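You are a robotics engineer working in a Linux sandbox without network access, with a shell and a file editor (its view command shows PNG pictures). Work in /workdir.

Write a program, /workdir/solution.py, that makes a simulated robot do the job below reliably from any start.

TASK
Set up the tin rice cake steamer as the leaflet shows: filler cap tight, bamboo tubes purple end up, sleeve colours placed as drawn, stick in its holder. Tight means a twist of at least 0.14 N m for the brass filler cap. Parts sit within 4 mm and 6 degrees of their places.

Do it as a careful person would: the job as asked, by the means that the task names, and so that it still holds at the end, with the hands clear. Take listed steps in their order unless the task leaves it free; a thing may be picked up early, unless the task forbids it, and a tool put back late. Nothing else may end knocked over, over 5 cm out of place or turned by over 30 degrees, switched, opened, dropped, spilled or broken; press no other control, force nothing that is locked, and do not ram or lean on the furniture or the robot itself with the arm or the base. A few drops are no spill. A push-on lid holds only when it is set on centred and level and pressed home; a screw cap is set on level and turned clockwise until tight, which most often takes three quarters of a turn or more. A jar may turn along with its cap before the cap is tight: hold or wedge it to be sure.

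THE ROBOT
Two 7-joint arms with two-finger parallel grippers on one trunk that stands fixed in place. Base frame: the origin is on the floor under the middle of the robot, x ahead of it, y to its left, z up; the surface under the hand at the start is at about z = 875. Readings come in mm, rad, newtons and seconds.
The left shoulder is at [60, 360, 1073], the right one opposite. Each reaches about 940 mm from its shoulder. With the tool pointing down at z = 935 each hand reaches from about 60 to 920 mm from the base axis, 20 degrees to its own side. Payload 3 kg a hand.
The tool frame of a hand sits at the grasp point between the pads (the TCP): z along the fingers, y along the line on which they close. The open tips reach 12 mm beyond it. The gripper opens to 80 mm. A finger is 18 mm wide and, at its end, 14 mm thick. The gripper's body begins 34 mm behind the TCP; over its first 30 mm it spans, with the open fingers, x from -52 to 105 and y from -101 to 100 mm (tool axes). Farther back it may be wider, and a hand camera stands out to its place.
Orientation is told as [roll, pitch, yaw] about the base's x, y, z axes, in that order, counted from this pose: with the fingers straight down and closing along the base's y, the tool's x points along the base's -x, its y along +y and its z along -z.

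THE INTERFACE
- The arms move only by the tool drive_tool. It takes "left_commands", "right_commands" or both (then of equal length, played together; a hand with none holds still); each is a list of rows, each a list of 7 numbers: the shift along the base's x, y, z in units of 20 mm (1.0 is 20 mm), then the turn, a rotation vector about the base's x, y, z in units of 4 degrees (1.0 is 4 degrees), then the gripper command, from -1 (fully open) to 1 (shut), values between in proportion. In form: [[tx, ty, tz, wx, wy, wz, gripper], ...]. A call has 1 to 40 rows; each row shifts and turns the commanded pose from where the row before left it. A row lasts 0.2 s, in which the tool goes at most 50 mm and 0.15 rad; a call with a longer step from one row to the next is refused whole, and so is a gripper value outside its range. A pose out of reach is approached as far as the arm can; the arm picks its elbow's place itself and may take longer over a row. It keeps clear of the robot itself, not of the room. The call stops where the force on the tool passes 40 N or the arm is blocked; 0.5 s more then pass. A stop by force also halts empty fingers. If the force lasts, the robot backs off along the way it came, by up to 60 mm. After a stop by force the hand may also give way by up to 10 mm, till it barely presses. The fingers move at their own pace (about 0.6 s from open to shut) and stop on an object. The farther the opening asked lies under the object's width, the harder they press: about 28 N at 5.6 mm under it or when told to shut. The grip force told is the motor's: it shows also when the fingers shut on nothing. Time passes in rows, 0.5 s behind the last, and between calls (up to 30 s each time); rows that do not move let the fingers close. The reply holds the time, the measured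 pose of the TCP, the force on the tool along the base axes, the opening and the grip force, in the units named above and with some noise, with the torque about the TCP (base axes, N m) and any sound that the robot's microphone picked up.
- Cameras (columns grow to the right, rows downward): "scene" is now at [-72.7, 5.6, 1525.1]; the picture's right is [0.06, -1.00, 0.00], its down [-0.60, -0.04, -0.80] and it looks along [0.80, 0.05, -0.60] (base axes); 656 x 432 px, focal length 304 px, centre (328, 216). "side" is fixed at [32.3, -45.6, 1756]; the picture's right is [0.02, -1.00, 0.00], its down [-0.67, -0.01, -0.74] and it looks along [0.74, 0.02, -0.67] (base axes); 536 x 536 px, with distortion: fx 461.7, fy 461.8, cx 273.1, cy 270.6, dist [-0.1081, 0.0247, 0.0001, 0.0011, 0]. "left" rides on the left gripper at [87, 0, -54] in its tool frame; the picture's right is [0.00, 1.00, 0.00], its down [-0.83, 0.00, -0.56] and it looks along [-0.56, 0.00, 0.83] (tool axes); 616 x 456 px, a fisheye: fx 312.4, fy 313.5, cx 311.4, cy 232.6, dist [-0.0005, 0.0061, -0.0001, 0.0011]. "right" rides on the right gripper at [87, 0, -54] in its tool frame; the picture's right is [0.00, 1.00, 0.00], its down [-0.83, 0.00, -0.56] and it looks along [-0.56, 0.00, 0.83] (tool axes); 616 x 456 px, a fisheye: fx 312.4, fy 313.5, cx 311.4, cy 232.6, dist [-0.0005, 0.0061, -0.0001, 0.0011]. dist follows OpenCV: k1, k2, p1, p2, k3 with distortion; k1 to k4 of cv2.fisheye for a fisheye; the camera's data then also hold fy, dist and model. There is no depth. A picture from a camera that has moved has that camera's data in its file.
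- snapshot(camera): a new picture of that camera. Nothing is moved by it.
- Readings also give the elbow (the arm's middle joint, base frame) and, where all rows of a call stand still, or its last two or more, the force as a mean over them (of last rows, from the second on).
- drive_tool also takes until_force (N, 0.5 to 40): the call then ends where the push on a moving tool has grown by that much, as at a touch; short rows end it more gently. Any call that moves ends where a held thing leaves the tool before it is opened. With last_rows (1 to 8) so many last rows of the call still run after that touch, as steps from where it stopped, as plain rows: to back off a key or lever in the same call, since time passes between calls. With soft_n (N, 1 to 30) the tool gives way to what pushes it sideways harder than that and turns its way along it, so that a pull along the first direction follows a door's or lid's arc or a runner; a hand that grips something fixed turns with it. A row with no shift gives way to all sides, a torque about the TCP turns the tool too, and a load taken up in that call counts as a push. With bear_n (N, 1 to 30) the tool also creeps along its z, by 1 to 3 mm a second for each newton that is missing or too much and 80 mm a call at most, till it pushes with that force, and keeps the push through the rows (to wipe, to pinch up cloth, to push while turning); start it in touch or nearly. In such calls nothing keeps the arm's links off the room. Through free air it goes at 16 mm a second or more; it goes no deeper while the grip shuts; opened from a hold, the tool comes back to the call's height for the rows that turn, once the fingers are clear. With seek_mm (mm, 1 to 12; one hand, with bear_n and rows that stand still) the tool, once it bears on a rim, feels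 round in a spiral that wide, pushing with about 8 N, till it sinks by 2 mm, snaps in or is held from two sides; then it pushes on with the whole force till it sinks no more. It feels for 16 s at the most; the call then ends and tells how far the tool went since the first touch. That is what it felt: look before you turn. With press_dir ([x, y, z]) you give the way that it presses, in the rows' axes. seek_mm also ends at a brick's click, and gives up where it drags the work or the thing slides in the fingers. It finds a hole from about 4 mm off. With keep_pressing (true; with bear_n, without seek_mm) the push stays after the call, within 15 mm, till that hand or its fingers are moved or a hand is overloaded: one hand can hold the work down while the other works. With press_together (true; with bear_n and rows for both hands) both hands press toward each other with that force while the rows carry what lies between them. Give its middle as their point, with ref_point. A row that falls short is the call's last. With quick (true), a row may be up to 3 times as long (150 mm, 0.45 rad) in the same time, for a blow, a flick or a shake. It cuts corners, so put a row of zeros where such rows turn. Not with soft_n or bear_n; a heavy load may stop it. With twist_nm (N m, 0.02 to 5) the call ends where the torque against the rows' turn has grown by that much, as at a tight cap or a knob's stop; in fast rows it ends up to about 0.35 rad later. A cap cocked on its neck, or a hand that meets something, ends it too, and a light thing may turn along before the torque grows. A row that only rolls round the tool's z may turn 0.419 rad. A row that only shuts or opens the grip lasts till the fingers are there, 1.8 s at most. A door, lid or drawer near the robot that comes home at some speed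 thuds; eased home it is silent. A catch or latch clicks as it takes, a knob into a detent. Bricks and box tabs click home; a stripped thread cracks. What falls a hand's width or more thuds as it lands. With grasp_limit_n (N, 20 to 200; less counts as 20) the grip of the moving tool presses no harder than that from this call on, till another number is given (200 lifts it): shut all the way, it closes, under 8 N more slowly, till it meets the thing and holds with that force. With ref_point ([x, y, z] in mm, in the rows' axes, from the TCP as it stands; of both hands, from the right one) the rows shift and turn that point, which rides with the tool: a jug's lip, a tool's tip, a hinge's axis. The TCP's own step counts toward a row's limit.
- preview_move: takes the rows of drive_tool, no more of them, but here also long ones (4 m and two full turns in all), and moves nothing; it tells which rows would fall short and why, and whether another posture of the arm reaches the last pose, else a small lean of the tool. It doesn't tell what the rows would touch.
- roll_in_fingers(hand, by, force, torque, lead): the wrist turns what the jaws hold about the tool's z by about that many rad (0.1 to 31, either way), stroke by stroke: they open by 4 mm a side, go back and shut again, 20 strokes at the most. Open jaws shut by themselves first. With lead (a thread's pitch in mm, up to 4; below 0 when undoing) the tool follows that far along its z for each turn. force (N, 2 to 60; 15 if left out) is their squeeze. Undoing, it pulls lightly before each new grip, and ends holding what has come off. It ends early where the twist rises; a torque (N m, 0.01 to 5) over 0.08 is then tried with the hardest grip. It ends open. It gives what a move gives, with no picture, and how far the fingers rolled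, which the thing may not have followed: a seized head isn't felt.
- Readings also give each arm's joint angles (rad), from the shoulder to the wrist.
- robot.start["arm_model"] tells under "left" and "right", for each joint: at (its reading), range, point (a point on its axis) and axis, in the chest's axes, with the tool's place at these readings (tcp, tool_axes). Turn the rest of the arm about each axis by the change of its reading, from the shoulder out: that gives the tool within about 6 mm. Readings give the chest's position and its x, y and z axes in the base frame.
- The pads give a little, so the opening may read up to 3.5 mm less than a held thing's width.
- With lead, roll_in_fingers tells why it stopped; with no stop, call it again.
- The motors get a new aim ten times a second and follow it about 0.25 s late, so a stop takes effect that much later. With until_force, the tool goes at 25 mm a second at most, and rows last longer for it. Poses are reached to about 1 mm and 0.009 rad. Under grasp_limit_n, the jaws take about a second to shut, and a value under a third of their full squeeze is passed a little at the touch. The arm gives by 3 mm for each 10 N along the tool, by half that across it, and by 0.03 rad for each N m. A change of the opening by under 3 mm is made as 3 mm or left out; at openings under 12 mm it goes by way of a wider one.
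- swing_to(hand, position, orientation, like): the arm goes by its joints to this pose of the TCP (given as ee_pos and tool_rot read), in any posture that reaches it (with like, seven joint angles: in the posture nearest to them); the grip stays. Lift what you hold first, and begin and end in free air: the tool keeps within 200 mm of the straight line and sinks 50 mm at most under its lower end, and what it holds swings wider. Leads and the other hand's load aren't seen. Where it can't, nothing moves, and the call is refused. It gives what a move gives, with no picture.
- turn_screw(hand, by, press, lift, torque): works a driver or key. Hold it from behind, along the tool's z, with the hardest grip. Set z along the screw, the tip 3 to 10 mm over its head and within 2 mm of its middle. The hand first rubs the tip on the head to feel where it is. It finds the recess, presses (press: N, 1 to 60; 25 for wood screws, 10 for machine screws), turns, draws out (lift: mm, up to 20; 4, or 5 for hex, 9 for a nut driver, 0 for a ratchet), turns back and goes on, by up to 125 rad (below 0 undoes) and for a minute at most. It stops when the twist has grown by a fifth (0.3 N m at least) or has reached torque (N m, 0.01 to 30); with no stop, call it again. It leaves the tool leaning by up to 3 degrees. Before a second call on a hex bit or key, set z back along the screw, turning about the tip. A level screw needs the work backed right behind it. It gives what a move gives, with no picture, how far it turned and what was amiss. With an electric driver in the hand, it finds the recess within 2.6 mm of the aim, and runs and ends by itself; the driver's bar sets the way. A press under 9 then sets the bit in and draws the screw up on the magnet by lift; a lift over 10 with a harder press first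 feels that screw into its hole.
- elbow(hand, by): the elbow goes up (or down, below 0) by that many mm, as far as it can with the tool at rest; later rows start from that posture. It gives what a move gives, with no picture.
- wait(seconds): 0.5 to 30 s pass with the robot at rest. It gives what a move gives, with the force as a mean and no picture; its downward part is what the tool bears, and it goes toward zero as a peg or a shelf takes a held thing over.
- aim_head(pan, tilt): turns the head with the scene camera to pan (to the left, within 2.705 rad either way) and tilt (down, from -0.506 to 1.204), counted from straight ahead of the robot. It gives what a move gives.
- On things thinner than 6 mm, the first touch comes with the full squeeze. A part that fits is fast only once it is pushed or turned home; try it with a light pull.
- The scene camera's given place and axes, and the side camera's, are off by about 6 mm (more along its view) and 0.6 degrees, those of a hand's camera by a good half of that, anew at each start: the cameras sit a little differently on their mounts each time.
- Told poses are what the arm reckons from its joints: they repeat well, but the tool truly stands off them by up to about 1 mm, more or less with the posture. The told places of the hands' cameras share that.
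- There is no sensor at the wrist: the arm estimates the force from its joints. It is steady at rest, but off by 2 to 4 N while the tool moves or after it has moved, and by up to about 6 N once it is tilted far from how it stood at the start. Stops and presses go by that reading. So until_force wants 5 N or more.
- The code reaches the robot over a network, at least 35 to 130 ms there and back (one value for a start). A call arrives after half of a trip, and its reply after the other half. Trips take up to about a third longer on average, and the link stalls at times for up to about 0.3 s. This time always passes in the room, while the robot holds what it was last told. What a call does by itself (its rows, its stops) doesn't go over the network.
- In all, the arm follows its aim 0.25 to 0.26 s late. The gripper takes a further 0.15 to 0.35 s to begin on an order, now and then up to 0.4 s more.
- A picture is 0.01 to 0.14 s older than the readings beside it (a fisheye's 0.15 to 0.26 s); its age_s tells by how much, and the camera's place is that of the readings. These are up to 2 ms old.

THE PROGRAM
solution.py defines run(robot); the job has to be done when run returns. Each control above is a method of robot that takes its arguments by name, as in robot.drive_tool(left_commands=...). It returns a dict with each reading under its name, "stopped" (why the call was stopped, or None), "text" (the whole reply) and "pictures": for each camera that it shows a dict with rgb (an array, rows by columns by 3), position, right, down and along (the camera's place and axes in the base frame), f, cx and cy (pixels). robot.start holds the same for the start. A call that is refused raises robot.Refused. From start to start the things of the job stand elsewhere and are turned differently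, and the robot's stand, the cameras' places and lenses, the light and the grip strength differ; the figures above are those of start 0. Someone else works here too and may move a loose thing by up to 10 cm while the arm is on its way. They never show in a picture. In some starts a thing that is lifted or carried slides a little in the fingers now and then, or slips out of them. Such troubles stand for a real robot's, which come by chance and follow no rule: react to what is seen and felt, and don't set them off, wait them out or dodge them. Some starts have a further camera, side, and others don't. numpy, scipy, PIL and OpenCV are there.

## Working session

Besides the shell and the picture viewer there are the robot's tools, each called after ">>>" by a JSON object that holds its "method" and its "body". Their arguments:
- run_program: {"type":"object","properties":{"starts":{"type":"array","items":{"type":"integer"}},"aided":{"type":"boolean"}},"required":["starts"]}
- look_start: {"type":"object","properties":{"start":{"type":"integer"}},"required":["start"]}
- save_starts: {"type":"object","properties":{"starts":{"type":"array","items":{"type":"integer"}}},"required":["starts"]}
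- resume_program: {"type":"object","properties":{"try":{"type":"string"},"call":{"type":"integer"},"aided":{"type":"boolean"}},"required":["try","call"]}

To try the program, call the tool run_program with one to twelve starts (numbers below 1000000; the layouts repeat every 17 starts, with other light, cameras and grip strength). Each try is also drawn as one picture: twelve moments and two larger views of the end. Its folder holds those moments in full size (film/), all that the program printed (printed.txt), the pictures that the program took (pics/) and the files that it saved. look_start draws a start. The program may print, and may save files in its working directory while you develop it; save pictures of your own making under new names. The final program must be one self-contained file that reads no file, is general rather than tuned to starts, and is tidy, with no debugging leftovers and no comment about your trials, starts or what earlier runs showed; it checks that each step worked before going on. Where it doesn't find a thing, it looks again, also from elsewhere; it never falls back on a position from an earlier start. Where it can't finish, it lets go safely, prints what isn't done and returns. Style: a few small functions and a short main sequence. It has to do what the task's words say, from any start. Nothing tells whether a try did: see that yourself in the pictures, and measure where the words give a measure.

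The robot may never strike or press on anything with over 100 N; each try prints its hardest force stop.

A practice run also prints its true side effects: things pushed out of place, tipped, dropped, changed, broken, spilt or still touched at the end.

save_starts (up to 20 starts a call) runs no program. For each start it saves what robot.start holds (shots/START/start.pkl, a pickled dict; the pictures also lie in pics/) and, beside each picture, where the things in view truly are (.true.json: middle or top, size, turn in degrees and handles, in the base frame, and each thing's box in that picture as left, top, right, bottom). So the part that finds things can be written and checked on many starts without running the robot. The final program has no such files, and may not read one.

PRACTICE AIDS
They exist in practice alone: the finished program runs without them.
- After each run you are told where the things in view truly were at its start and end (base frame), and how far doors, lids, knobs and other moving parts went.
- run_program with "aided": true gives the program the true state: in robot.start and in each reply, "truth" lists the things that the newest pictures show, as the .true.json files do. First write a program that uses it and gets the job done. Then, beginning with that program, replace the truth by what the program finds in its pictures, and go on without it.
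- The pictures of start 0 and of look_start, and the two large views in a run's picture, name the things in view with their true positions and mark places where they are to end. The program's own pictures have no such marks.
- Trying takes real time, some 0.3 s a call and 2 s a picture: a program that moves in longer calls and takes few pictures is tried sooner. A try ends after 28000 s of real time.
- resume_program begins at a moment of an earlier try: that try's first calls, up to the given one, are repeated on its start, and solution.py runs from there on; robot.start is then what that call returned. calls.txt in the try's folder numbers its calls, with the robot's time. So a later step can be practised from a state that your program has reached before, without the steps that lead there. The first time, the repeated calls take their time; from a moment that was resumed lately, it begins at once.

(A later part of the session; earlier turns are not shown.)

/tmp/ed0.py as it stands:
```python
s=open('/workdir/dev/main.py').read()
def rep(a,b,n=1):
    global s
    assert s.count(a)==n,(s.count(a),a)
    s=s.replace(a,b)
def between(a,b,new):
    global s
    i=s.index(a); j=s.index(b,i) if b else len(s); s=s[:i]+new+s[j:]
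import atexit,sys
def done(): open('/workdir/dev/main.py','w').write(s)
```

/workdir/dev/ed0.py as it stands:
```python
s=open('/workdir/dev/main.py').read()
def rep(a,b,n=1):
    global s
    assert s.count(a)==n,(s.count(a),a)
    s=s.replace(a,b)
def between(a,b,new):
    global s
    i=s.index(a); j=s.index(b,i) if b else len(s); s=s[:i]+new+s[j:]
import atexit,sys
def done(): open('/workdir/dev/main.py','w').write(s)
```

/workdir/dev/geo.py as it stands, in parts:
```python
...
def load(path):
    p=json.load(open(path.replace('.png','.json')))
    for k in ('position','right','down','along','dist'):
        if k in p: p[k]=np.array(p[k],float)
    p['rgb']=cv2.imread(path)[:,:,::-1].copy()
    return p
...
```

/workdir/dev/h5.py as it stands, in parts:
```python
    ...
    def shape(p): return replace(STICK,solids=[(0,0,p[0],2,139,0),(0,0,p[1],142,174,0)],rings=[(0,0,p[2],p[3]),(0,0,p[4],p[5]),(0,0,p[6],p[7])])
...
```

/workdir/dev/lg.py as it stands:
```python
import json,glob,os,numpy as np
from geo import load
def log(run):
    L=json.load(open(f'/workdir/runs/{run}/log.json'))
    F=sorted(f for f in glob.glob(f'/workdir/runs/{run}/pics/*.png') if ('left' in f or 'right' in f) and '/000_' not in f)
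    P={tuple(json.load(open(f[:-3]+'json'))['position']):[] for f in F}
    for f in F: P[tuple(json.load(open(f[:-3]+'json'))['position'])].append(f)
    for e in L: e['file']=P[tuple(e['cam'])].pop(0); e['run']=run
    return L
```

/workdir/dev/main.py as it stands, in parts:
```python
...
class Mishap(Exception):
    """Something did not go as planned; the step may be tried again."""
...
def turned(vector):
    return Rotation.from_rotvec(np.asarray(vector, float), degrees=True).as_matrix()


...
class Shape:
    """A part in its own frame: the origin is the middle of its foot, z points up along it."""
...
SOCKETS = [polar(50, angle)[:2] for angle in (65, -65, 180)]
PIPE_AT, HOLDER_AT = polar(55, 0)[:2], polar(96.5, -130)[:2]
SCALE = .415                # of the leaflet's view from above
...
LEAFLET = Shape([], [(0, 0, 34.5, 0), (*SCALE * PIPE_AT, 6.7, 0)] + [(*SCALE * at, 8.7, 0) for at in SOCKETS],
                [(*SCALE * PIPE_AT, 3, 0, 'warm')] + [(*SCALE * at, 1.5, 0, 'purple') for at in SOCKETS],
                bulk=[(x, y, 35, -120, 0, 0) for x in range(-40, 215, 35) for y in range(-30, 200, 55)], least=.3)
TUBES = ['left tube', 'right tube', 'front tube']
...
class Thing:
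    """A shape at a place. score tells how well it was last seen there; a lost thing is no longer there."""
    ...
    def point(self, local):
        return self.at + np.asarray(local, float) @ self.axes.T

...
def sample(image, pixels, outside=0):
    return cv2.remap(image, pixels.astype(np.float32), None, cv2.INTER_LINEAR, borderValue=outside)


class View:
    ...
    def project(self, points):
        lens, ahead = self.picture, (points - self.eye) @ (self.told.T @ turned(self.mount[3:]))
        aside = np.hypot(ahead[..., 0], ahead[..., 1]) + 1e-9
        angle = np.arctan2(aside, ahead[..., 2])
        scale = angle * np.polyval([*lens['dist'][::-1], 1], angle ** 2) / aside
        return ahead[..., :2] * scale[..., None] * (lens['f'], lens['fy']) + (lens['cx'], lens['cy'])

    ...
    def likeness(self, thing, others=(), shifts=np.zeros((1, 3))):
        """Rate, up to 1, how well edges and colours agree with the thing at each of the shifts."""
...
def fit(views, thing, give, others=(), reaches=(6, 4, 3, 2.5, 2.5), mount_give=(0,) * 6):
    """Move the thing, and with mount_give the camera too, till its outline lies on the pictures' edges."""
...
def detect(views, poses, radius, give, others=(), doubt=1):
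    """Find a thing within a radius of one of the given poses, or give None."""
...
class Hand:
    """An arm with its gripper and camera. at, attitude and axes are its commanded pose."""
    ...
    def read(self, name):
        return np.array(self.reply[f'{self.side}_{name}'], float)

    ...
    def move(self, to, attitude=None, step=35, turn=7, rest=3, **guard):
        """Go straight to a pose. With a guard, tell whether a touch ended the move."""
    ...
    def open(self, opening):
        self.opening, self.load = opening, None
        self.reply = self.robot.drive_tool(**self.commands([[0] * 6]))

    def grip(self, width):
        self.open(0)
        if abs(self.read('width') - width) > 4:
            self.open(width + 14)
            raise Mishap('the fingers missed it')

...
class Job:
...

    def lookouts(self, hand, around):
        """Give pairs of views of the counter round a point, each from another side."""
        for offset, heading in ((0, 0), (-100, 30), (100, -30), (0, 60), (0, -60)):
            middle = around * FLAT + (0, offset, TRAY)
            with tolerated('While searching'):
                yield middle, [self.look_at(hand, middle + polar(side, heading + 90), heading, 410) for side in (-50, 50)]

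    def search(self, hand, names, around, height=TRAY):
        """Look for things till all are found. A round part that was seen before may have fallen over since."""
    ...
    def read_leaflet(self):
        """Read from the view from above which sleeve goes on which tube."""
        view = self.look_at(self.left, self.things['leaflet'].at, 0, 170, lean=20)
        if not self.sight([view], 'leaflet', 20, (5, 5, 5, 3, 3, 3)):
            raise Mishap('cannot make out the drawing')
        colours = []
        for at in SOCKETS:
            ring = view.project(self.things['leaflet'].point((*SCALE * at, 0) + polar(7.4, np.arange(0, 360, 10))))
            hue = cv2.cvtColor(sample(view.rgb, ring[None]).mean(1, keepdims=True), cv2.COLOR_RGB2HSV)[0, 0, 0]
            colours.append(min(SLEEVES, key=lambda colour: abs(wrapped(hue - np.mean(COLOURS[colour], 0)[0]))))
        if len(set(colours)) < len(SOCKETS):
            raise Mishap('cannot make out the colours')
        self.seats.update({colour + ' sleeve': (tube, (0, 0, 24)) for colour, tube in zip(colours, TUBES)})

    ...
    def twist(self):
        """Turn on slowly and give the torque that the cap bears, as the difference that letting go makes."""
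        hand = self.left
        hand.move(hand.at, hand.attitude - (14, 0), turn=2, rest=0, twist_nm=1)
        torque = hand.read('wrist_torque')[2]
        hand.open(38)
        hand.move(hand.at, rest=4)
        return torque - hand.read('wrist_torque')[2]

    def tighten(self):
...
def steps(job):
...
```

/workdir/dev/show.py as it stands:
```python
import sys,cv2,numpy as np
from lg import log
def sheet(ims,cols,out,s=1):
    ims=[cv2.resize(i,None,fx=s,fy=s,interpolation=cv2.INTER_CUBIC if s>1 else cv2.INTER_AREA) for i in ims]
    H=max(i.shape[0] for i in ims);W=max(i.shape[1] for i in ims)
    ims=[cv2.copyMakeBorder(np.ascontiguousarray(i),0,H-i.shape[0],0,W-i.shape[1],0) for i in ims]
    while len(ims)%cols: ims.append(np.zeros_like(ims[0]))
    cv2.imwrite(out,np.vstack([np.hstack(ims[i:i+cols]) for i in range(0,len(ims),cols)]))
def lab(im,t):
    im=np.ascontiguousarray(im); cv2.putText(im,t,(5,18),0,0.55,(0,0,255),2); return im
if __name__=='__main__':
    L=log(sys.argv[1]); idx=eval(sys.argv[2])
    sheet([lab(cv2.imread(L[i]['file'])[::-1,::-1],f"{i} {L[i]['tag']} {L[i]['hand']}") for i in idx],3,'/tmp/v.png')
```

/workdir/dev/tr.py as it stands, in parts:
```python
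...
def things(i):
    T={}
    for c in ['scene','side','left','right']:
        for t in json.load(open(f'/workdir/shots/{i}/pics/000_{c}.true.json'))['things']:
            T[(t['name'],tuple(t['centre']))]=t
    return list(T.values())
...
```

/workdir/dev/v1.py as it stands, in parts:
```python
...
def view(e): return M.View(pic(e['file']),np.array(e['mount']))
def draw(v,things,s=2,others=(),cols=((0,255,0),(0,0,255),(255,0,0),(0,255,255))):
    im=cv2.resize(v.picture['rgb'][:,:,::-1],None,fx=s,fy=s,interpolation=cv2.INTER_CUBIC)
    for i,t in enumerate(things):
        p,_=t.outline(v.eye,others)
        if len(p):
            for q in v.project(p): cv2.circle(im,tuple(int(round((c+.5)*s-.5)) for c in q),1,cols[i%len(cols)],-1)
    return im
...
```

View /tmp/v.png

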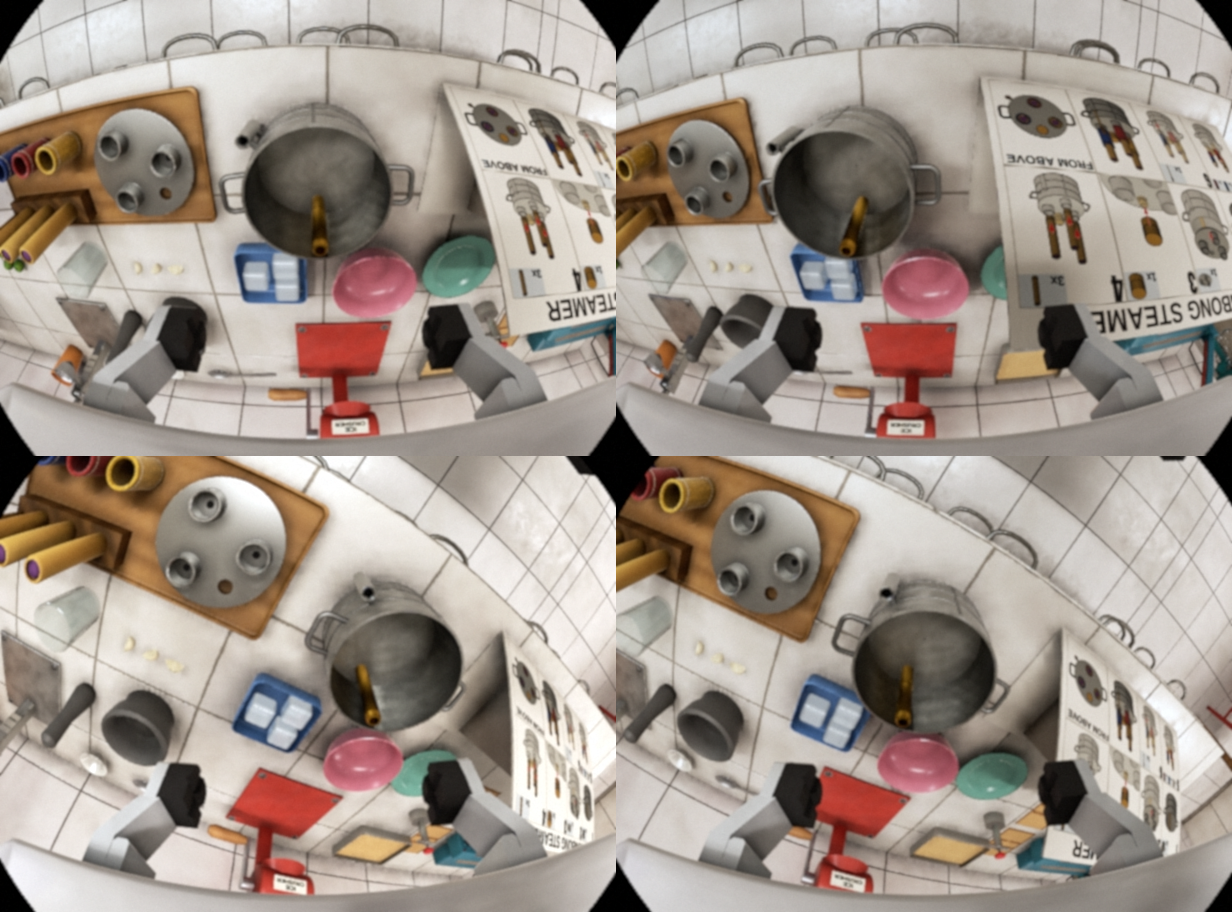

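```bash
cd /workdir; cat dev/v1.py | head -40; ls dev; python3 -c "
import json; L=json.load(open('runs/042_start67/log.json')); print(L[0].keys(), L[0]['mount'])"; cat runs/042_start67/pics/004_left.json
```

```text
import sys,cv2,numpy as np,json,importlib
from lg import log
from geo import load
from show import sheet,lab
import main as M
def pic(f):
    j=json.load(open(f[:-3]+'json')); j['rgb']=cv2.imread(f)[:,:,::-1].copy()
    for k in ('position','right','down','along'): j[k]=np.array(j[k],float)
    return j
def view(e): return M.View(pic(e['file']),np.array(e['mount']))
def draw(v,things,s=2,others=(),cols=((0,255,0),(0,0,255),(255,0,0),(0,255,255))):
    im=cv2.resize(v.picture['rgb'][:,:,::-1],None,fx=s,fy=s,interpolation=cv2.INTER_CUBIC)
    for i,t in enumerate(things):
        p,_=t.outline(v.eye,others)
        if len(p):
            for q in v.project(p): cv2.circle(im,tuple(int(round((c+.5)*s-.5)) for c in q),1,cols[i%len(cols)],-1)
    return im
def thing(e,n): return M.Thing(M.SHAPES[n],e['things'][n][0],np.array(e['things'][n][1]))
if __name__=='__main__':
    L=log(sys.argv[1]); ims=[]
    for i in eval(sys.argv[2]):
        e=L[i-1]; v=view(e); ims.append(lab(draw(v,[thing(e,n) for n in sys.argv[3:]])[::-1,::-1],f"#{e['n']} {e['hand']}"))
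    sheet(ims,2,'/tmp/v.png',.75)
__pycache__
a1.py
ba.py
base.py
build
buildtip
c1.py
clear.py
col.py
d1.py
d2.py
d3.py
ds.py
e1.py
e2.py
e3.py
e4.py
e5.py
e6.py
e7.py
e8.py
ed0.py
ex
geo.py
h1.py
h10.py
h2.py
h3.py
h4.py
h5.py
h6.py
h7.py
h8.py
h9.py
hd.pkl
hd.py
i1.py
i2.py
l1.py
l2.py
l3.py
l4.py
l5.py
l6.py
l7.py
l8.py
lg.py
main.py
main_026.py
marg.py
meas.py
mont.py
mounts.pkl
mounts2.pkl
mv.py
py
s1.py
see.py
show.py
sum
t1.py
tail.py
tip.py
tr.py
v1.py
v2.py
x_boiler.py
x_move.py
dict_keys(['n', 'hand', 'cam', 'mount', 'tcp', 'att', 'caller', 'things', 'truth']) [0.0, 0.0, 0.0, 0.0, 0.0, 0.0]
{"position": [547.5, 229.5, 1260.6], "right": [0.0005, 1.0, 0.0003], "down": [0.8259, -0.0005, 0.5638], "along": [0.5637, -0.0001, -0.8259], "f": 312.4, "cx": 311.4, "cy": 232.6, "fy": 313.5, "dist": [-0.0005, 0.0061, -0.0001, 0.0011], "model": "fisheye", "age_s": 0.231}
```

```bash
cd /workdir; cat > dev/f1.py <<'EOF'
from v1 import *
from dataclasses import replace
L=log('042_start67'); vs=[view(L[0]),view(L[1])]
bare=replace(M.LEAFLET,paint=[])
t=M.Thing(bare,[615.8,449.1,933.7],M.turned((0,-60,0)))
M.fit(vs,t,M.FREE)
print(t.at,t.tilt,t.heading,[v.likeness(t) for v in vs])
for p in M.LEAFLET.paint:
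    s=replace(M.LEAFLET,paint=[p]); print(p,[ (v.likeness(M.Thing(s,t.at,t.axes))/v.likeness(t)).round(2) for v in vs])
    for v in vs:
        px=v.project(t.point(np.array([[p[0],p[1],p[3]]])))
        hsv=cv2.cvtColor(M.sample(v.rgb,px[None]),cv2.COLOR_RGB2HSV); print('   ',hsv.round(2))
ims=[]
for v in vs:
    c=v.project(t.at).astype(int)
    for im in (draw(v,[],8),draw(v,[t],8)): ims.append(im[(c[1]-36)*8:(c[1]+36)*8,(c[0]-40)*8:(c[0]+40)*8])
cv2.imwrite('/tmp/v.png',np.vstack([np.hstack(ims[:2]),np.hstack(ims[2:])]))
EOF
dev/py dev/f1.py; cat dev/lg.py
```

```text
[616.05341352 449.81190874 932.28406041] 60.29628712474391 -1.1697361203622023 [array([0.77805382]), array([0.8002277])]
(np.float64(22.825), np.float64(0.0), 3, 0, 'warm') [array([1.]), array([1.])]
    [[[34.61  0.65  0.6 ]]]
    [[[34.7   0.71  0.58]]]
(np.float64(8.769328931119514), np.float64(18.805886581010483), 1.5, 0, 'purple') [array([0.2]), array([0.75])]
    [[[3.3617e+02 3.5000e-01 2.9000e-01]]]
    [[[3.2759e+02 4.0000e-01 2.8000e-01]]]
(np.float64(8.769328931119514), np.float64(-18.805886581010483), 1.5, 0, 'purple') [array([1.]), array([1.])]
    [[[3.2241e+02 3.6000e-01 2.8000e-01]]]
    [[[3.1864e+02 4.3000e-01 2.8000e-01]]]
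(np.float64(-20.75), np.float64(2.541142108230758e-15), 1.5, 0, 'purple') [array([0.56]), array([0.79])]
    [[[3.3006e+02 3.8000e-01 2.6000e-01]]]
    [[[3.2693e+02 4.0000e-01 2.7000e-01]]]
import json,glob,os,numpy as np
from geo import load
def log(run):
    L=json.load(open(f'/workdir/runs/{run}/log.json'))
    F=sorted(f for f in glob.glob(f'/workdir/runs/{run}/pics/*.png') if ('left' in f or 'right' in f) and '/000_' not in f)
    P={tuple(json.load(open(f[:-3]+'json'))['position']):[] for f in F}
    for f in F: P[tuple(json.load(open(f[:-3]+'json'))['position'])].append(f)
    for e in L: e['file']=P[tuple(e['cam'])].pop(0); e['run']=run
    return L
```

View /tmp/v.png

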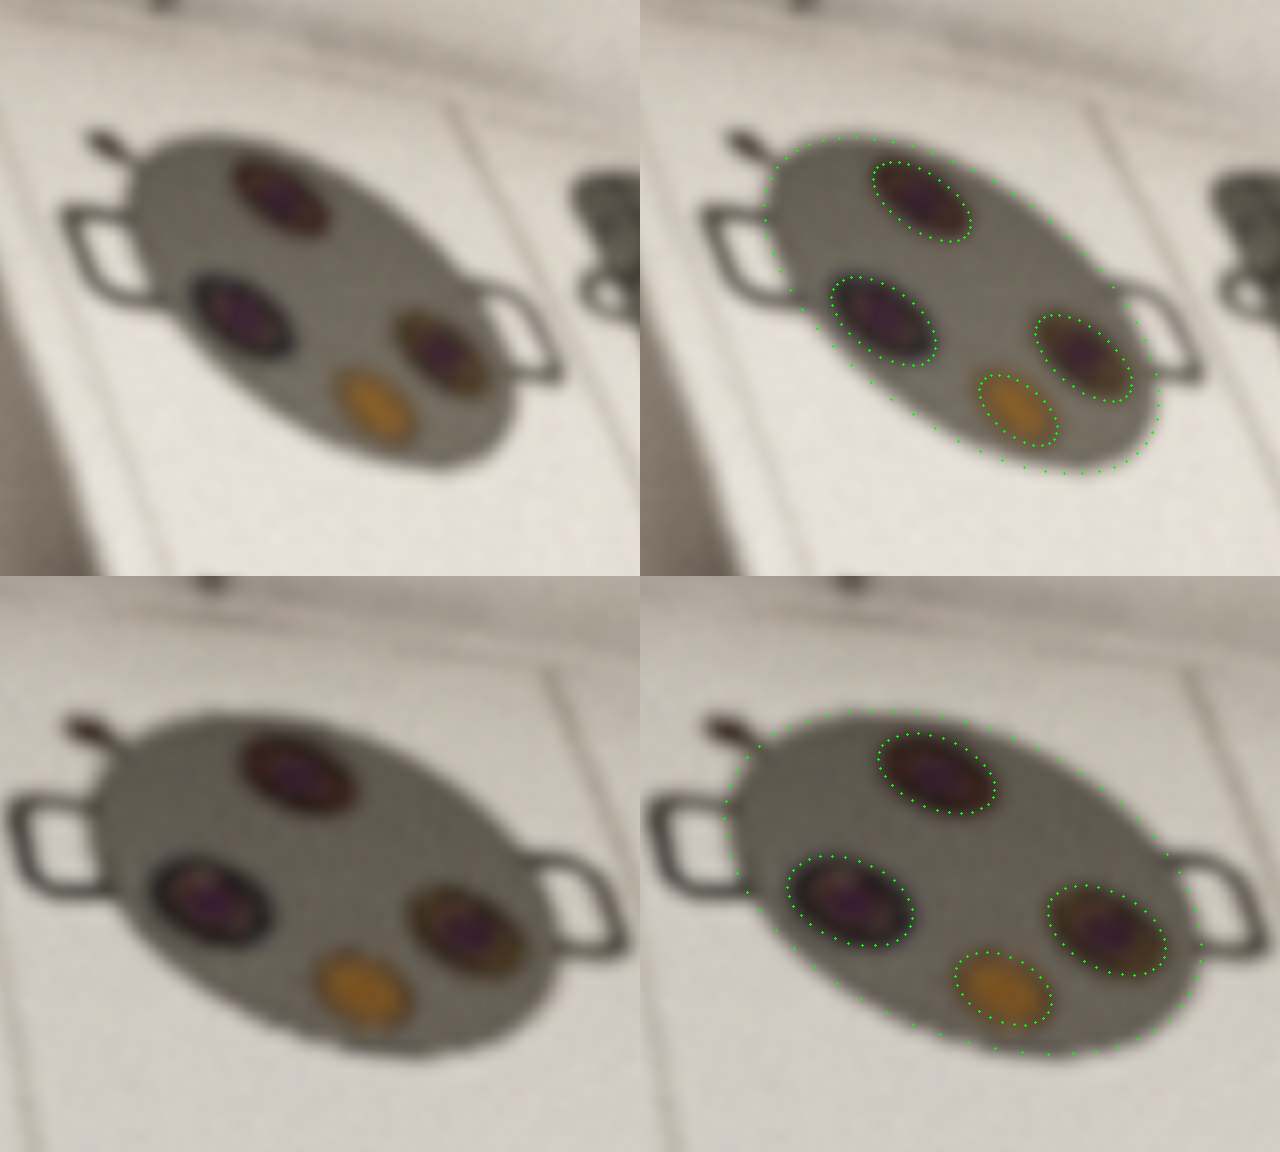

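```bash
cd /workdir; cat > dev/f2.py <<'EOF'
from v1 import *
from dataclasses import replace
import glob,os,sys
from multiprocessing import Pool
runs=sorted(os.path.basename(os.path.dirname(f)) for f in glob.glob('/workdir/runs/0[234]*/log.json'))
seen={}
for r in runs: seen[r.split('_')[1]]=r
runs=list(seen.values())
P=M.LEAFLET.paint
new=replace(M.LEAFLET,paint=[P[0],(0,0,6,0,'tin')],least=-1)
def one(r):
    try: L=log(r)
    except Exception as e: return r,'nolog'
    if 'search' not in ' '.join(L[0]['caller'])+' lookouts' and 'lookouts' not in L[0]['caller']: return r,'skip'
    e=[e for e in L if 'leaflet' in e['things']]
    if not e or 'leaflet' in L[0]['things']: return r,'skip'
    vs=[view(L[0]),view(L[1])]
    poses=[M.Thing(new,[700,280,936],M.turned(M.UP*h)@M.turned((0,-60,0))) for h in (-12,0,12)]
    t=M.detect(vs,poses,300,M.FREE)
    block=M.Thing(M.Shape([(0,0,25,-100,100,0)]),t.at); 
    # best false: blank out the true one
    vs2=[view(L[0]),view(L[1])]
    for v in vs2:
        c=v.project(t.at); m=np.zeros(v.rgb.shape[:2],np.uint8); cv2.circle(m,tuple(c.astype(int)),45,1,-1); v.grain[m>0]=0
    f=M.detect(vs2,poses,300,M.FREE)
    return r,f"{t.score:.2f} {np.round(t.at-e[-1]['things']['leaflet'][0])} false {f.score:.2f} {np.round(f.at)}"
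with Pool(2) as p:
    for r in p.imap(one,runs): print(*r,flush=True)
EOF
timeout 560 dev/py dev/f2.py 2>&1 | grep -v skip
```

```text
026_start1 0.78 [ 2.  0. -1.] false 0.26 [664. 578. 936.]
036_start14 0.76 [ 2. -1. -4.] false 0.22 [431. 527. 936.]
025_start2 0.75 [ 5. -2. -3.] false 0.30 [620. 581. 936.]
033_start3 0.80 [-1. -0.  1.] false 0.25 [431. 526. 936.]
026_start4 0.80 [ 0.  2. -0.] false 0.27 [430. 527. 936.]
032_start6 0.75 [ 1.  1. -0.] false 0.19 [430. 531. 935.]
033_start7 0.76 [ 6. -1. -1.] false 0.26 [620. 579. 935.]
026_start8 0.74 [-2. -2. -1.] false 0.23 [562.  35. 936.]
026_start10 0.76 [-5. -3.  1.] false 0.23 [430. 525. 936.]
026_start11 0.77 [-4.  3.  2.] false 0.23 [430. 528. 936.]
033_start12 0.76 [-4. -3. -2.] false 0.28 [626. 595. 937.]
032_start13 0.78 [-1. -3. -2.] false 0.26 [431. 528. 936.]
multiprocessing.pool.RemoteTraceback: 
"""
Traceback (most recent call last):
  File "/workdir/dev/f2.py", line 14, in one
KeyError: 'caller'
"""

The above exception was the direct cause of the following exception:

Traceback (most recent call last):
  File "/workdir/dev/f2.py", line 28, in <module>
    for r in p.imap(one,runs): print(*r,flush=True)
             ~~~~~~^^^^^^^^^^
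KeyError: 'caller'
```

```bash
cd /workdir; grep -n "twist_nm" runs/042_start72/calls.txt | cut -c1-260 | head -40; sed -n 1,3p runs/042_start72/calls.txt | cut -c1-300
```

```text
1 1.8 s drive_tool
2 4.2 s drive_tool
3 5.1 s drive_tool
```

```bash
cd /workdir; sed -i "s/if 'search' not in ' '.join(L\[0\]\['caller'\])+' lookouts' and 'lookouts' not in L\[0\]\['caller'\]: return r,'skip'/if 'caller' not in L[0] or int(r[5:].replace('tart','')) in (1,2,3,4,6,7,8,10,11,12,13,14): return r,'skip'/" dev/f2.py; timeout 570 dev/py dev/f2.py 2>&1 | grep -v skip; grep -n snapshot runs/042_start72/calls.txt | sed -n 28,37p
```

```text
032_start9 0.76 [ 4. -1. -4.] false 0.26 [616. 507. 937.]
025_start5 0.75 [-3.  5. -2.] false 0.23 [618. 576. 937.]
033_start0 0.79 [ 1. -1.  1.] false 0.26 [671. 589. 936.]
034_start19 0.75 [-6. -6. -0.] false 0.26 [609. 582. 935.]
034_start21 0.78 [ 3. -1. -2.] false 0.26 [618. 547. 936.]
035_start25 0.78 [ 0.  3. -0.] false 0.26 [432. 526. 936.]
035_start27 0.76 [ 4. -8. -6.] false 0.23 [620. 518. 936.]
037_start28 0.76 [-0.  1. -3.] false 0.27 [613. 517. 936.]
034_start30 0.79 [ 2.  1. -1.] false 0.23 [627. 523. 936.]
034_start31 0.76 [ 2. -1. -3.] false 0.23 [430. 526. 936.]
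035_start32 0.77 [-4. -3. -2.] false 0.26 [623. 536. 935.]
036_start33 0.76 [3. 1. 3.] false 0.23 [628. 554. 937.]
034_start35 0.78 [4. 0. 1.] false 0.26 [667. 581. 936.]
035_start37 0.78 [-2. -1.  2.] false 0.24 [677. 544. 936.]
035_start40 0.77 [ 3.  0. -4.] false 0.27 [432. 526. 936.]
035_start43 0.78 [ 3.  1. -3.] false 0.26 [616. 510. 936.]
036_start46 0.77 [ 0. -2. -2.] false 0.29 [630. 598. 936.]
036_start20 0.80 [-2. -1. -3.] false 0.25 [431. 528. 936.]
037_start44 0.80 [ 0.  0. -2.] false 0.25 [431. 528. 936.]
037_start47 0.74 [ 6.  1. -6.] false 0.22 [570. -39. 936.]
037_start48 0.78 [-4. -1. -1.] false 0.21 [679. 491. 935.]
038_start49 0.77 [ 1. -2. -3.] false 0.26 [626. 534. 937.]
038_start50 0.77 [-4. -1.  1.] false 0.29 [622. 578. 936.]
038_start51 0.75 [-2.  5.  2.] false 0.23 [432. 526. 936.]
038_start52 0.78 [-1. -2. -1.] false 0.25 [432. 526. 936.]
038_start53 0.76 [-1. -1. -1.] false 0.25 [613. 560. 936.]
038_start54 0.79 [1. 0. 1.] false 0.24 [431. 527. 936.]
038_start55 0.75 [ 1. -2. -2.] false 0.27 [617. 547. 936.]
038_start56 0.79 [1. 4. 1.] false 0.26 [623. 579. 936.]
038_start57 0.77 [ 3. -1. -0.] false 0.25 [430. 526. 936.]
038_start58 0.74 [ 4. -1. -2.] false 0.25 [617. 575. 935.]
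038_start59 0.75 [ 0. -3. -1.] false 0.23 [432. 526. 936.]
038_start60 0.80 [-4.  3.  2.] false 0.23 [564.  -0. 936.]
042_start61 0.76 [ 1. -3. -4.] false 0.26 [618. 527. 936.]
042_start62 0.80 [-3. -6.  3.] false 0.23 [431. 530. 936.]
042_start63 0.76 [-4. -2. -2.] false 0.28 [625. 597. 937.]
042_start64 0.79 [ 1.  2. -3.] false 0.26 [627. 524. 936.]
042_start65 0.80 [-5. -0.  1.] false 0.24 [432. 527. 935.]
042_start66 0.80 [ 2.  2. -0.] false 0.25 [431. 526. 936.]
042_start67 0.78 [191. -44.  -2.] false 0.26 [431. 527. 936.]
042_start68 0.77 [-0. -2. -3.] false 0.26 [669. 585. 935.]
042_start69 0.77 [4. 2. 2.] false 0.24 [431. 529. 935.]
042_start70 0.73 [ 2.  3. -2.] false 0.24 [615. 562. 937.]
042_start71 0.76 [ 1. -1.  4.] false 0.21 [431. 526. 936.]
042_start72 0.78 [-1. -3. -3.] false 0.27 [614. 543. 937.]
119:119 213.4 s snapshot
122:122 217.1 s snapshot
126:126 225.5 s snapshot
133:133 240.0 s snapshot
242:242 474.5 s snapshot
245:245 478.3 s snapshot
249:249 486.5 s snapshot
256:256 502.0 s snapshot
288:288 558.8 s snapshot
291:291 562.6 s snapshot
```

```bash
cd /workdir; dev/py - <<'EOF'
exec(open('/workdir/dev/ed0.py').read())
rep("""                [(*SCALE * PIPE_AT, 3, 0, 'warm')] + [(*SCALE * at, 1.5, 0, 'purple') for at in SOCKETS],
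                bulk=[(x, y, 35, -120, 0, 0) for x in range(-40, 215, 35) for y in range(-30, 200, 55)], least=.3)""",
"""                [(*SCALE * PIPE_AT, 3, 0, 'warm'), (0, 0, 6, 0, 'tin')],
                bulk=[(x, y, 35, -120, 0, 0) for x in range(-40, 215, 35) for y in range(-30, 200, 55)], least=.5)""")
rep("""(5, 5, 5, 3, 3, 3)):
            raise Mishap('cannot make out the drawing')""", """(5, 5, 5, 3, 3, 3)):
            self.search(self.left, ['leaflet'], self.things['boiler'].at + (0, 150, 0))
            raise Mishap('the drawing is not where it was')""")
done()
EOF
sed -n 126,175p runs/042_start72/calls.txt | tr '\n' ';'
```

```text
126 225.5 s snapshot;127 227.0 s drive_tool;128 229.1 s drive_tool;129 233.7 s drive_tool;130 234.9 s drive_tool;131 236.6 s drive_tool;132 239.9 s drive_tool;133 240.0 s snapshot;134 241.7 s drive_tool;135 243.9 s drive_tool;136 245.1 s drive_tool;137 249.6 s drive_tool;138 251.1 s drive_tool;139 255.3 s drive_tool;140 256.4 s drive_tool;141 262.8 s drive_tool;142 264.0 s drive_tool;143 268.2 s drive_tool;144 269.3 s drive_tool;145 274.9 s drive_tool;146 276.4 s drive_tool;147 280.7 s drive_tool;148 281.7 s drive_tool;149 287.7 s drive_tool;150 289.0 s drive_tool;151 293.2 s drive_tool;152 294.2 s drive_tool;153 298.6 s drive_tool;154 301.0 s drive_tool;155 305.3 s drive_tool;156 306.5 s drive_tool;157 311.7 s drive_tool;158 313.7 s drive_tool;159 317.9 s drive_tool;160 319.1 s drive_tool;161 325.9 s drive_tool;162 327.2 s drive_tool;163 331.4 s drive_tool;164 332.5 s drive_tool;165 338.9 s drive_tool;166 340.5 s drive_tool;167 344.7 s drive_tool;168 345.9 s drive_tool;169 351.1 s drive_tool;170 353.4 s drive_tool;171 357.6 s drive_tool;172 358.9 s drive_tool;173 361.7 s drive_tool;174 363.9 s drive_tool;175 365.1 s drive_tool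;# NOTES (dev only)
```

```bash
cd /workdir; sed -n 175,242p runs/042_start72/calls.txt | awk '{printf "%s:%.1f ", $1, $2-p; p=$2}'; echo
cat dev/main.py > solution.py; cat >> solution.py <<'EOF'


def run(robot):
    np.set_printoptions(precision=2, suppress=True, linewidth=200)
    h = Hand(robot, 'left'); h.opening = 38
    print(h.at, h.attitude, h.read('width'), robot.start['right_width'], robot.start['right_grasp_force'])
    def truth():
        T = robot.snapshot(camera='left').get('truth', []) + robot.snapshot(camera='scene').get('truth', [])
        return {t['name'].split()[-1]: (t['yaw'], t['centre']) for t in T if any(k in t['name'] for k in ('cap', 'boiler'))}
    at = np.array([724.4, 193.6, 1016.2])
    h.open(38); h.move(at, (55, 12)); print('open', h.read('wrist_torque'), truth())
    for rep in range(2):
        h.move(at, (55, 12)); print('open', h.read('wrist_torque'))
        h.grip(31); print('grip', h.read('wrist_torque'), h.read('width'), h.read('grasp_force'), h.read('ft_force'))
        for k in range(12):
            h.move(at, (55 - 2 * k - 2, 12), rest=0)
            t = h.read('wrist_torque'); r = np.degrees(h.read('tool_rot')[2])
            print(k, t, f'{r:.1f}', h.reply['right_ft_force'], truth() if k % 4 == 3 else '')
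        h.move(at, rest=4); print('rest', h.read('wrist_torque'))
        h.open(38); print('opened', h.read('wrist_torque'))
        h.move(at, rest=4); print('rest', h.read('wrist_torque'), truth())
EOF
```

```text
175:365.1 176:1.7 177:2.4 178:1.0 179:1.0 180:2.2 181:1.2 182:1.7 183:1.4 184:1.0 185:2.2 186:1.3 187:1.6 188:1.4 189:1.3 190:2.2 191:1.2 192:1.7 193:1.4 194:1.2 195:1.0 196:2.2 197:1.5 198:1.7 199:1.4 200:1.2 201:2.2 202:1.6 203:1.6 204:1.4 205:1.2 206:2.7 207:1.5 208:1.6 209:1.5 210:1.2 211:2.6 212:1.3 213:1.6 214:1.4 215:1.2 216:2.6 217:1.3 218:1.6 219:1.4 220:1.3 221:2.2 222:1.2 223:1.7 224:1.4 225:1.2 226:1.0 227:2.2 228:1.2 229:1.7 230:0.8 231:1.8 232:1.3 233:2.4 234:2.1 235:1.0 236:3.2 237:1.3 238:3.2 239:4.2 240:2.3 241:1.0 242:0.1 
```

>>> {"method": "resume_program", "body": {"try": "042_start72", "call": 205, "aided": true}}

```text
start 72: the program ran to its end; ended at 452 s after 54 calls; force stops 0; side effects: bumbong pot is still touched; picture: runs/043_start72/film.png
truly, at the start (base frame, mm): tin steamer boiler middle [670.0, 188.0, 935.0], turned -83.0 degrees; tin nozzle lid middle [688.0, -63.0, 898.0], turned -58.0 degrees; bamboo tube middle [736.0, -216.0, 956.0], turned -93.0 degrees; cloth grip sleeve middle [631.0, -247.0, 916.0], turned -93.0 degrees; bamboo tube middle [733.0, -272.0, 956.0], turned -93.0 degrees; cloth grip sleeve middle [628.0, -311.0, 916.0], turned -93.0 degrees; bamboo tube middle [730.0, -328.0, 956.0], turned -93.0 degrees; cloth grip sleeve middle [634.0, -183.0, 916.0], turned -93.0 degrees; push stick middle [726.0, -374.0, 969.0], turned -93.0 degrees; brass filler cap middle [628.0, -365.0, 897.0], turned -93.0 degrees
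truly, at the end (base frame, mm): tin steamer boiler middle [669.0, 186.0, 935.0], turned -83.0 degrees; tin nozzle lid middle [668.0, 187.0, 990.0], turned -84.0 degrees; bamboo tube middle [736.0, -216.0, 956.0], turned -93.0 degrees; cloth grip sleeve middle [631.0, -247.0, 916.0], turned -93.0 degrees; bamboo tube middle [733.0, -272.0, 956.0], turned -93.0 degrees; cloth grip sleeve middle [628.0, -311.0, 916.0], turned -93.0 degrees; bamboo tube middle [730.0, -328.0, 956.0], turned -93.0 degrees; cloth grip sleeve middle [634.0, -183.0, 916.0], turned -93.0 degrees; push stick middle [728.0, -374.0, 968.0], turned -93.0 degrees; brass filler cap middle [724.0, 193.0, 1000.0], turned -151.0 degrees; ice block middle [861.0, 138.0, 896.0], turned -180.0 degrees; melamine bowl middle [885.0, 275.0, 903.0], turned -180.0 degrees; ice tub middle [885.0, 115.0, 890.0], turned -180.0 degrees; ice block middle [885.0, 90.0, 896.0], turned -180.0 degrees; ice block middle [909.0, 138.0, 896.0], turned -180.0 degrees; saucer middle [885.0, 435.0, 884.0], turned -180.0 degrees
truly, parts that move: bowl cabinet left drawer slides from 0 (shut) to 328 (open) mm: 0 at the start, 0 to 0 on the way, 0 at the end; bowl cabinet right drawer slides from 0 (shut) to 328 (open) mm: 0 at the start, 0 to 0 on the way, 0 at the end
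[ 724.7  193.6 1017. ] [55.07 11.92] 30.6 16.9 20.8
open [-0.14  0.06  0.02] {'boiler': (-84.0, [669.0, 186.0, 935.0]), 'cap': (-151.0, [724.0, 193.0, 1000.0])}
open [-0.13  0.05  0.03]
grip [-0.25  0.13 -0.04] 30.8 21.1 [ 0.2  1.2 -1.4]
0 [-0.22  0.09  0.36] 53.7 [-2.3, -2.0, 1.1] 
1 [-0.3   0.12  0.21] 51.7 [-1.6, -1.7, 0.4] 
2 [-0.24  0.11  0.34] 49.5 [-3.3, -1.6, 0.4] 
3 [-0.11  0.    0.15] 47.7 [-2.6, -1.7, 0.5] {'boiler': (-83.0, [669.0, 187.0, 935.0]), 'cap': (-151.0, [724.0, 193.0, 1000.0])}
4 [-0.21 -0.03  0.29] 45.7 [-2.5, -2.4, 0.4] 
5 [-0.27  0.01  0.03] 43.4 [-1.5, -2.1, 0.5] 
6 [-0.06  0.02  0.14] 41.6 [-1.7, -2.0, 0.4] 
7 [ 0.04 -0.01  0.13] 39.4 [-1.2, -1.7, 0.5] {'boiler': (-83.0, [669.0, 187.0, 935.0]), 'cap': (-151.0, [724.0, 193.0, 1000.0])}
8 [-0.21  0.06  0.13] 37.8 [-2.1, -2.2, 0.6] 
9 [-0.15  0.04  0.22] 35.9 [-2.0, -1.9, 0.5] 
10 [-0.17 -0.01  0.29] 33.8 [-1.7, -1.8, 1.1] 
11 [-0.02  0.03  0.18] 31.5 [-3.4, -2.2, 0.5] {'boiler': (-84.0, [669.0, 187.0, 935.0]), 'cap': (-151.0, [724.0, 193.0, 1000.0])}
rest [-0.05  0.01  0.1 ]
opened [-0.07  0.05 -0.06]
rest [-0.05  0.04 -0.06] {'boiler': (-83.0, [669.0, 186.0, 935.0]), 'cap': (-151.0, [724.0, 193.0, 1000.0])}
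open [-0.26 -0.02 -0.04]
grip [-0.26 -0.05  0.  ] 30.8 20.5 [-0.4  0.7 -1.2]
0 [-0.22 -0.02  0.39] 53.7 [-1.1, -2.8, 0.5] 
1 [-0.06  0.1   0.24] 51.6 [-2.1, -2.3, 0.5] 
2 [-0.01  0.08  0.11] 49.7 [-0.9, -1.8, 0.4] 
3 [-0.22  0.02  0.18] 47.7 [-2.1, -2.4, 0.5] {'boiler': (-84.0, [669.0, 186.0, 935.0]), 'cap': (-151.0, [724.0, 193.0, 1000.0])}
4 [-0.24  0.05  0.33] 45.6 [-2.9, -2.2, 0.6] 
5 [-0.04  0.07  0.3 ] 43.5 [-3.1, -2.7, 0.5] 
6 [-0.09  0.08  0.26] 41.6 [-2.0, -1.9, 1.0] 
7 [-0.25  0.08  0.14] 39.4 [-3.3, -2.7, 0.9] {'boiler': (-84.0, [669.0, 186.0, 935.0]), 'cap': (-151.0, [724.0, 193.0, 1000.0])}
8 [-0.2   0.22  0.24] 37.8 [-2.7, -2.1, 1.0] 
9 [-0.21  0.15  0.17] 35.9 [-1.9, -2.2, 0.4] 
10 [-0.38  0.11  0.31] 33.7 [-2.9, -1.6, 0.5] 
11 [-0.29  0.16  0.21] 31.6 [-3.7, -2.1, 1.0] {'boiler': (-84.0, [669.0, 186.0, 935.0]), 'cap': (-151.0, [723.0, 193.0, 1000.0])}
rest [-0.31  0.13  0.2 ]
opened [-0.21  0.21 -0.15]
rest [-0.21  0.22 -0.14] {'boiler': (-83.0, [669.0, 186.0, 935.0]), 'cap': (-151.0, [724.0, 193.0, 1000.0])}
```

```bash
cd /workdir; dev/py - <<'EOF'
exec(open('/workdir/dev/ed0.py').read())
rep('''        """Turn on slowly and give the torque that the cap bears, as the difference that letting go makes."""
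        hand = self.left
        hand.move(hand.at, hand.attitude - (14, 0), turn=2, rest=0, twist_nm=1)
        torque = hand.read('wrist_torque')[2]
        hand.open(38)
        hand.move(hand.at, rest=4)
        return torque - hand.read('wrist_torque')[2]
''','''        """Turn on in small steps and give the mean torque that the cap bears, as the difference that letting go makes."""
        hand, torques = self.left, []
        for _ in range(6):
            hand.move(hand.at, hand.attitude - (2, 0), rest=0, twist_nm=1)
            torques.append(hand.read('wrist_torque')[2])
        hand.open(38)
        hand.move(hand.at, rest=4)
        return np.mean(torques) - hand.read('wrist_torque')[2]
''')
done()
EOF
dev/build; for d in runs/042_start*; do echo $d $(grep "SEE stick" $d/out.txt | tail -1 | sed 's/.*ERR//'); done
```

```text
979 dev/main.py
runs/042_start61 [-2.2 3.4 -1. ] tt 0 0.0s
runs/042_start62 [-2.8 3.1 -1.1] tt 0 0.0s
runs/042_start63 [-2.1 2.2 -0.7] tt 0 0.0s
runs/042_start64 [-1. 2.8 -1.5] tt 1 0.0s
runs/042_start65 [-1.5 1.2 -0.5] tt 2 0.0s
runs/042_start66 [-2.5 1. -0.9] tt 0 0.0s
runs/042_start67 [ 2.6 -6.7 -0.3] tt 1 1.9s
runs/042_start68 [ 0. 1.7 -1.7] tt 2 0.0s
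runs/042_start69 [-2.6 3.2 0.2] tt 0 0.0s
runs/042_start70 [-3.6 2.9 -0.7] tt 0 0.1s
runs/042_start71 [-1.8 3.7 -1.2] tt 1 0.0s
runs/042_start72 [-3.6 2.1 -0.1] tt 0 0.0s
```

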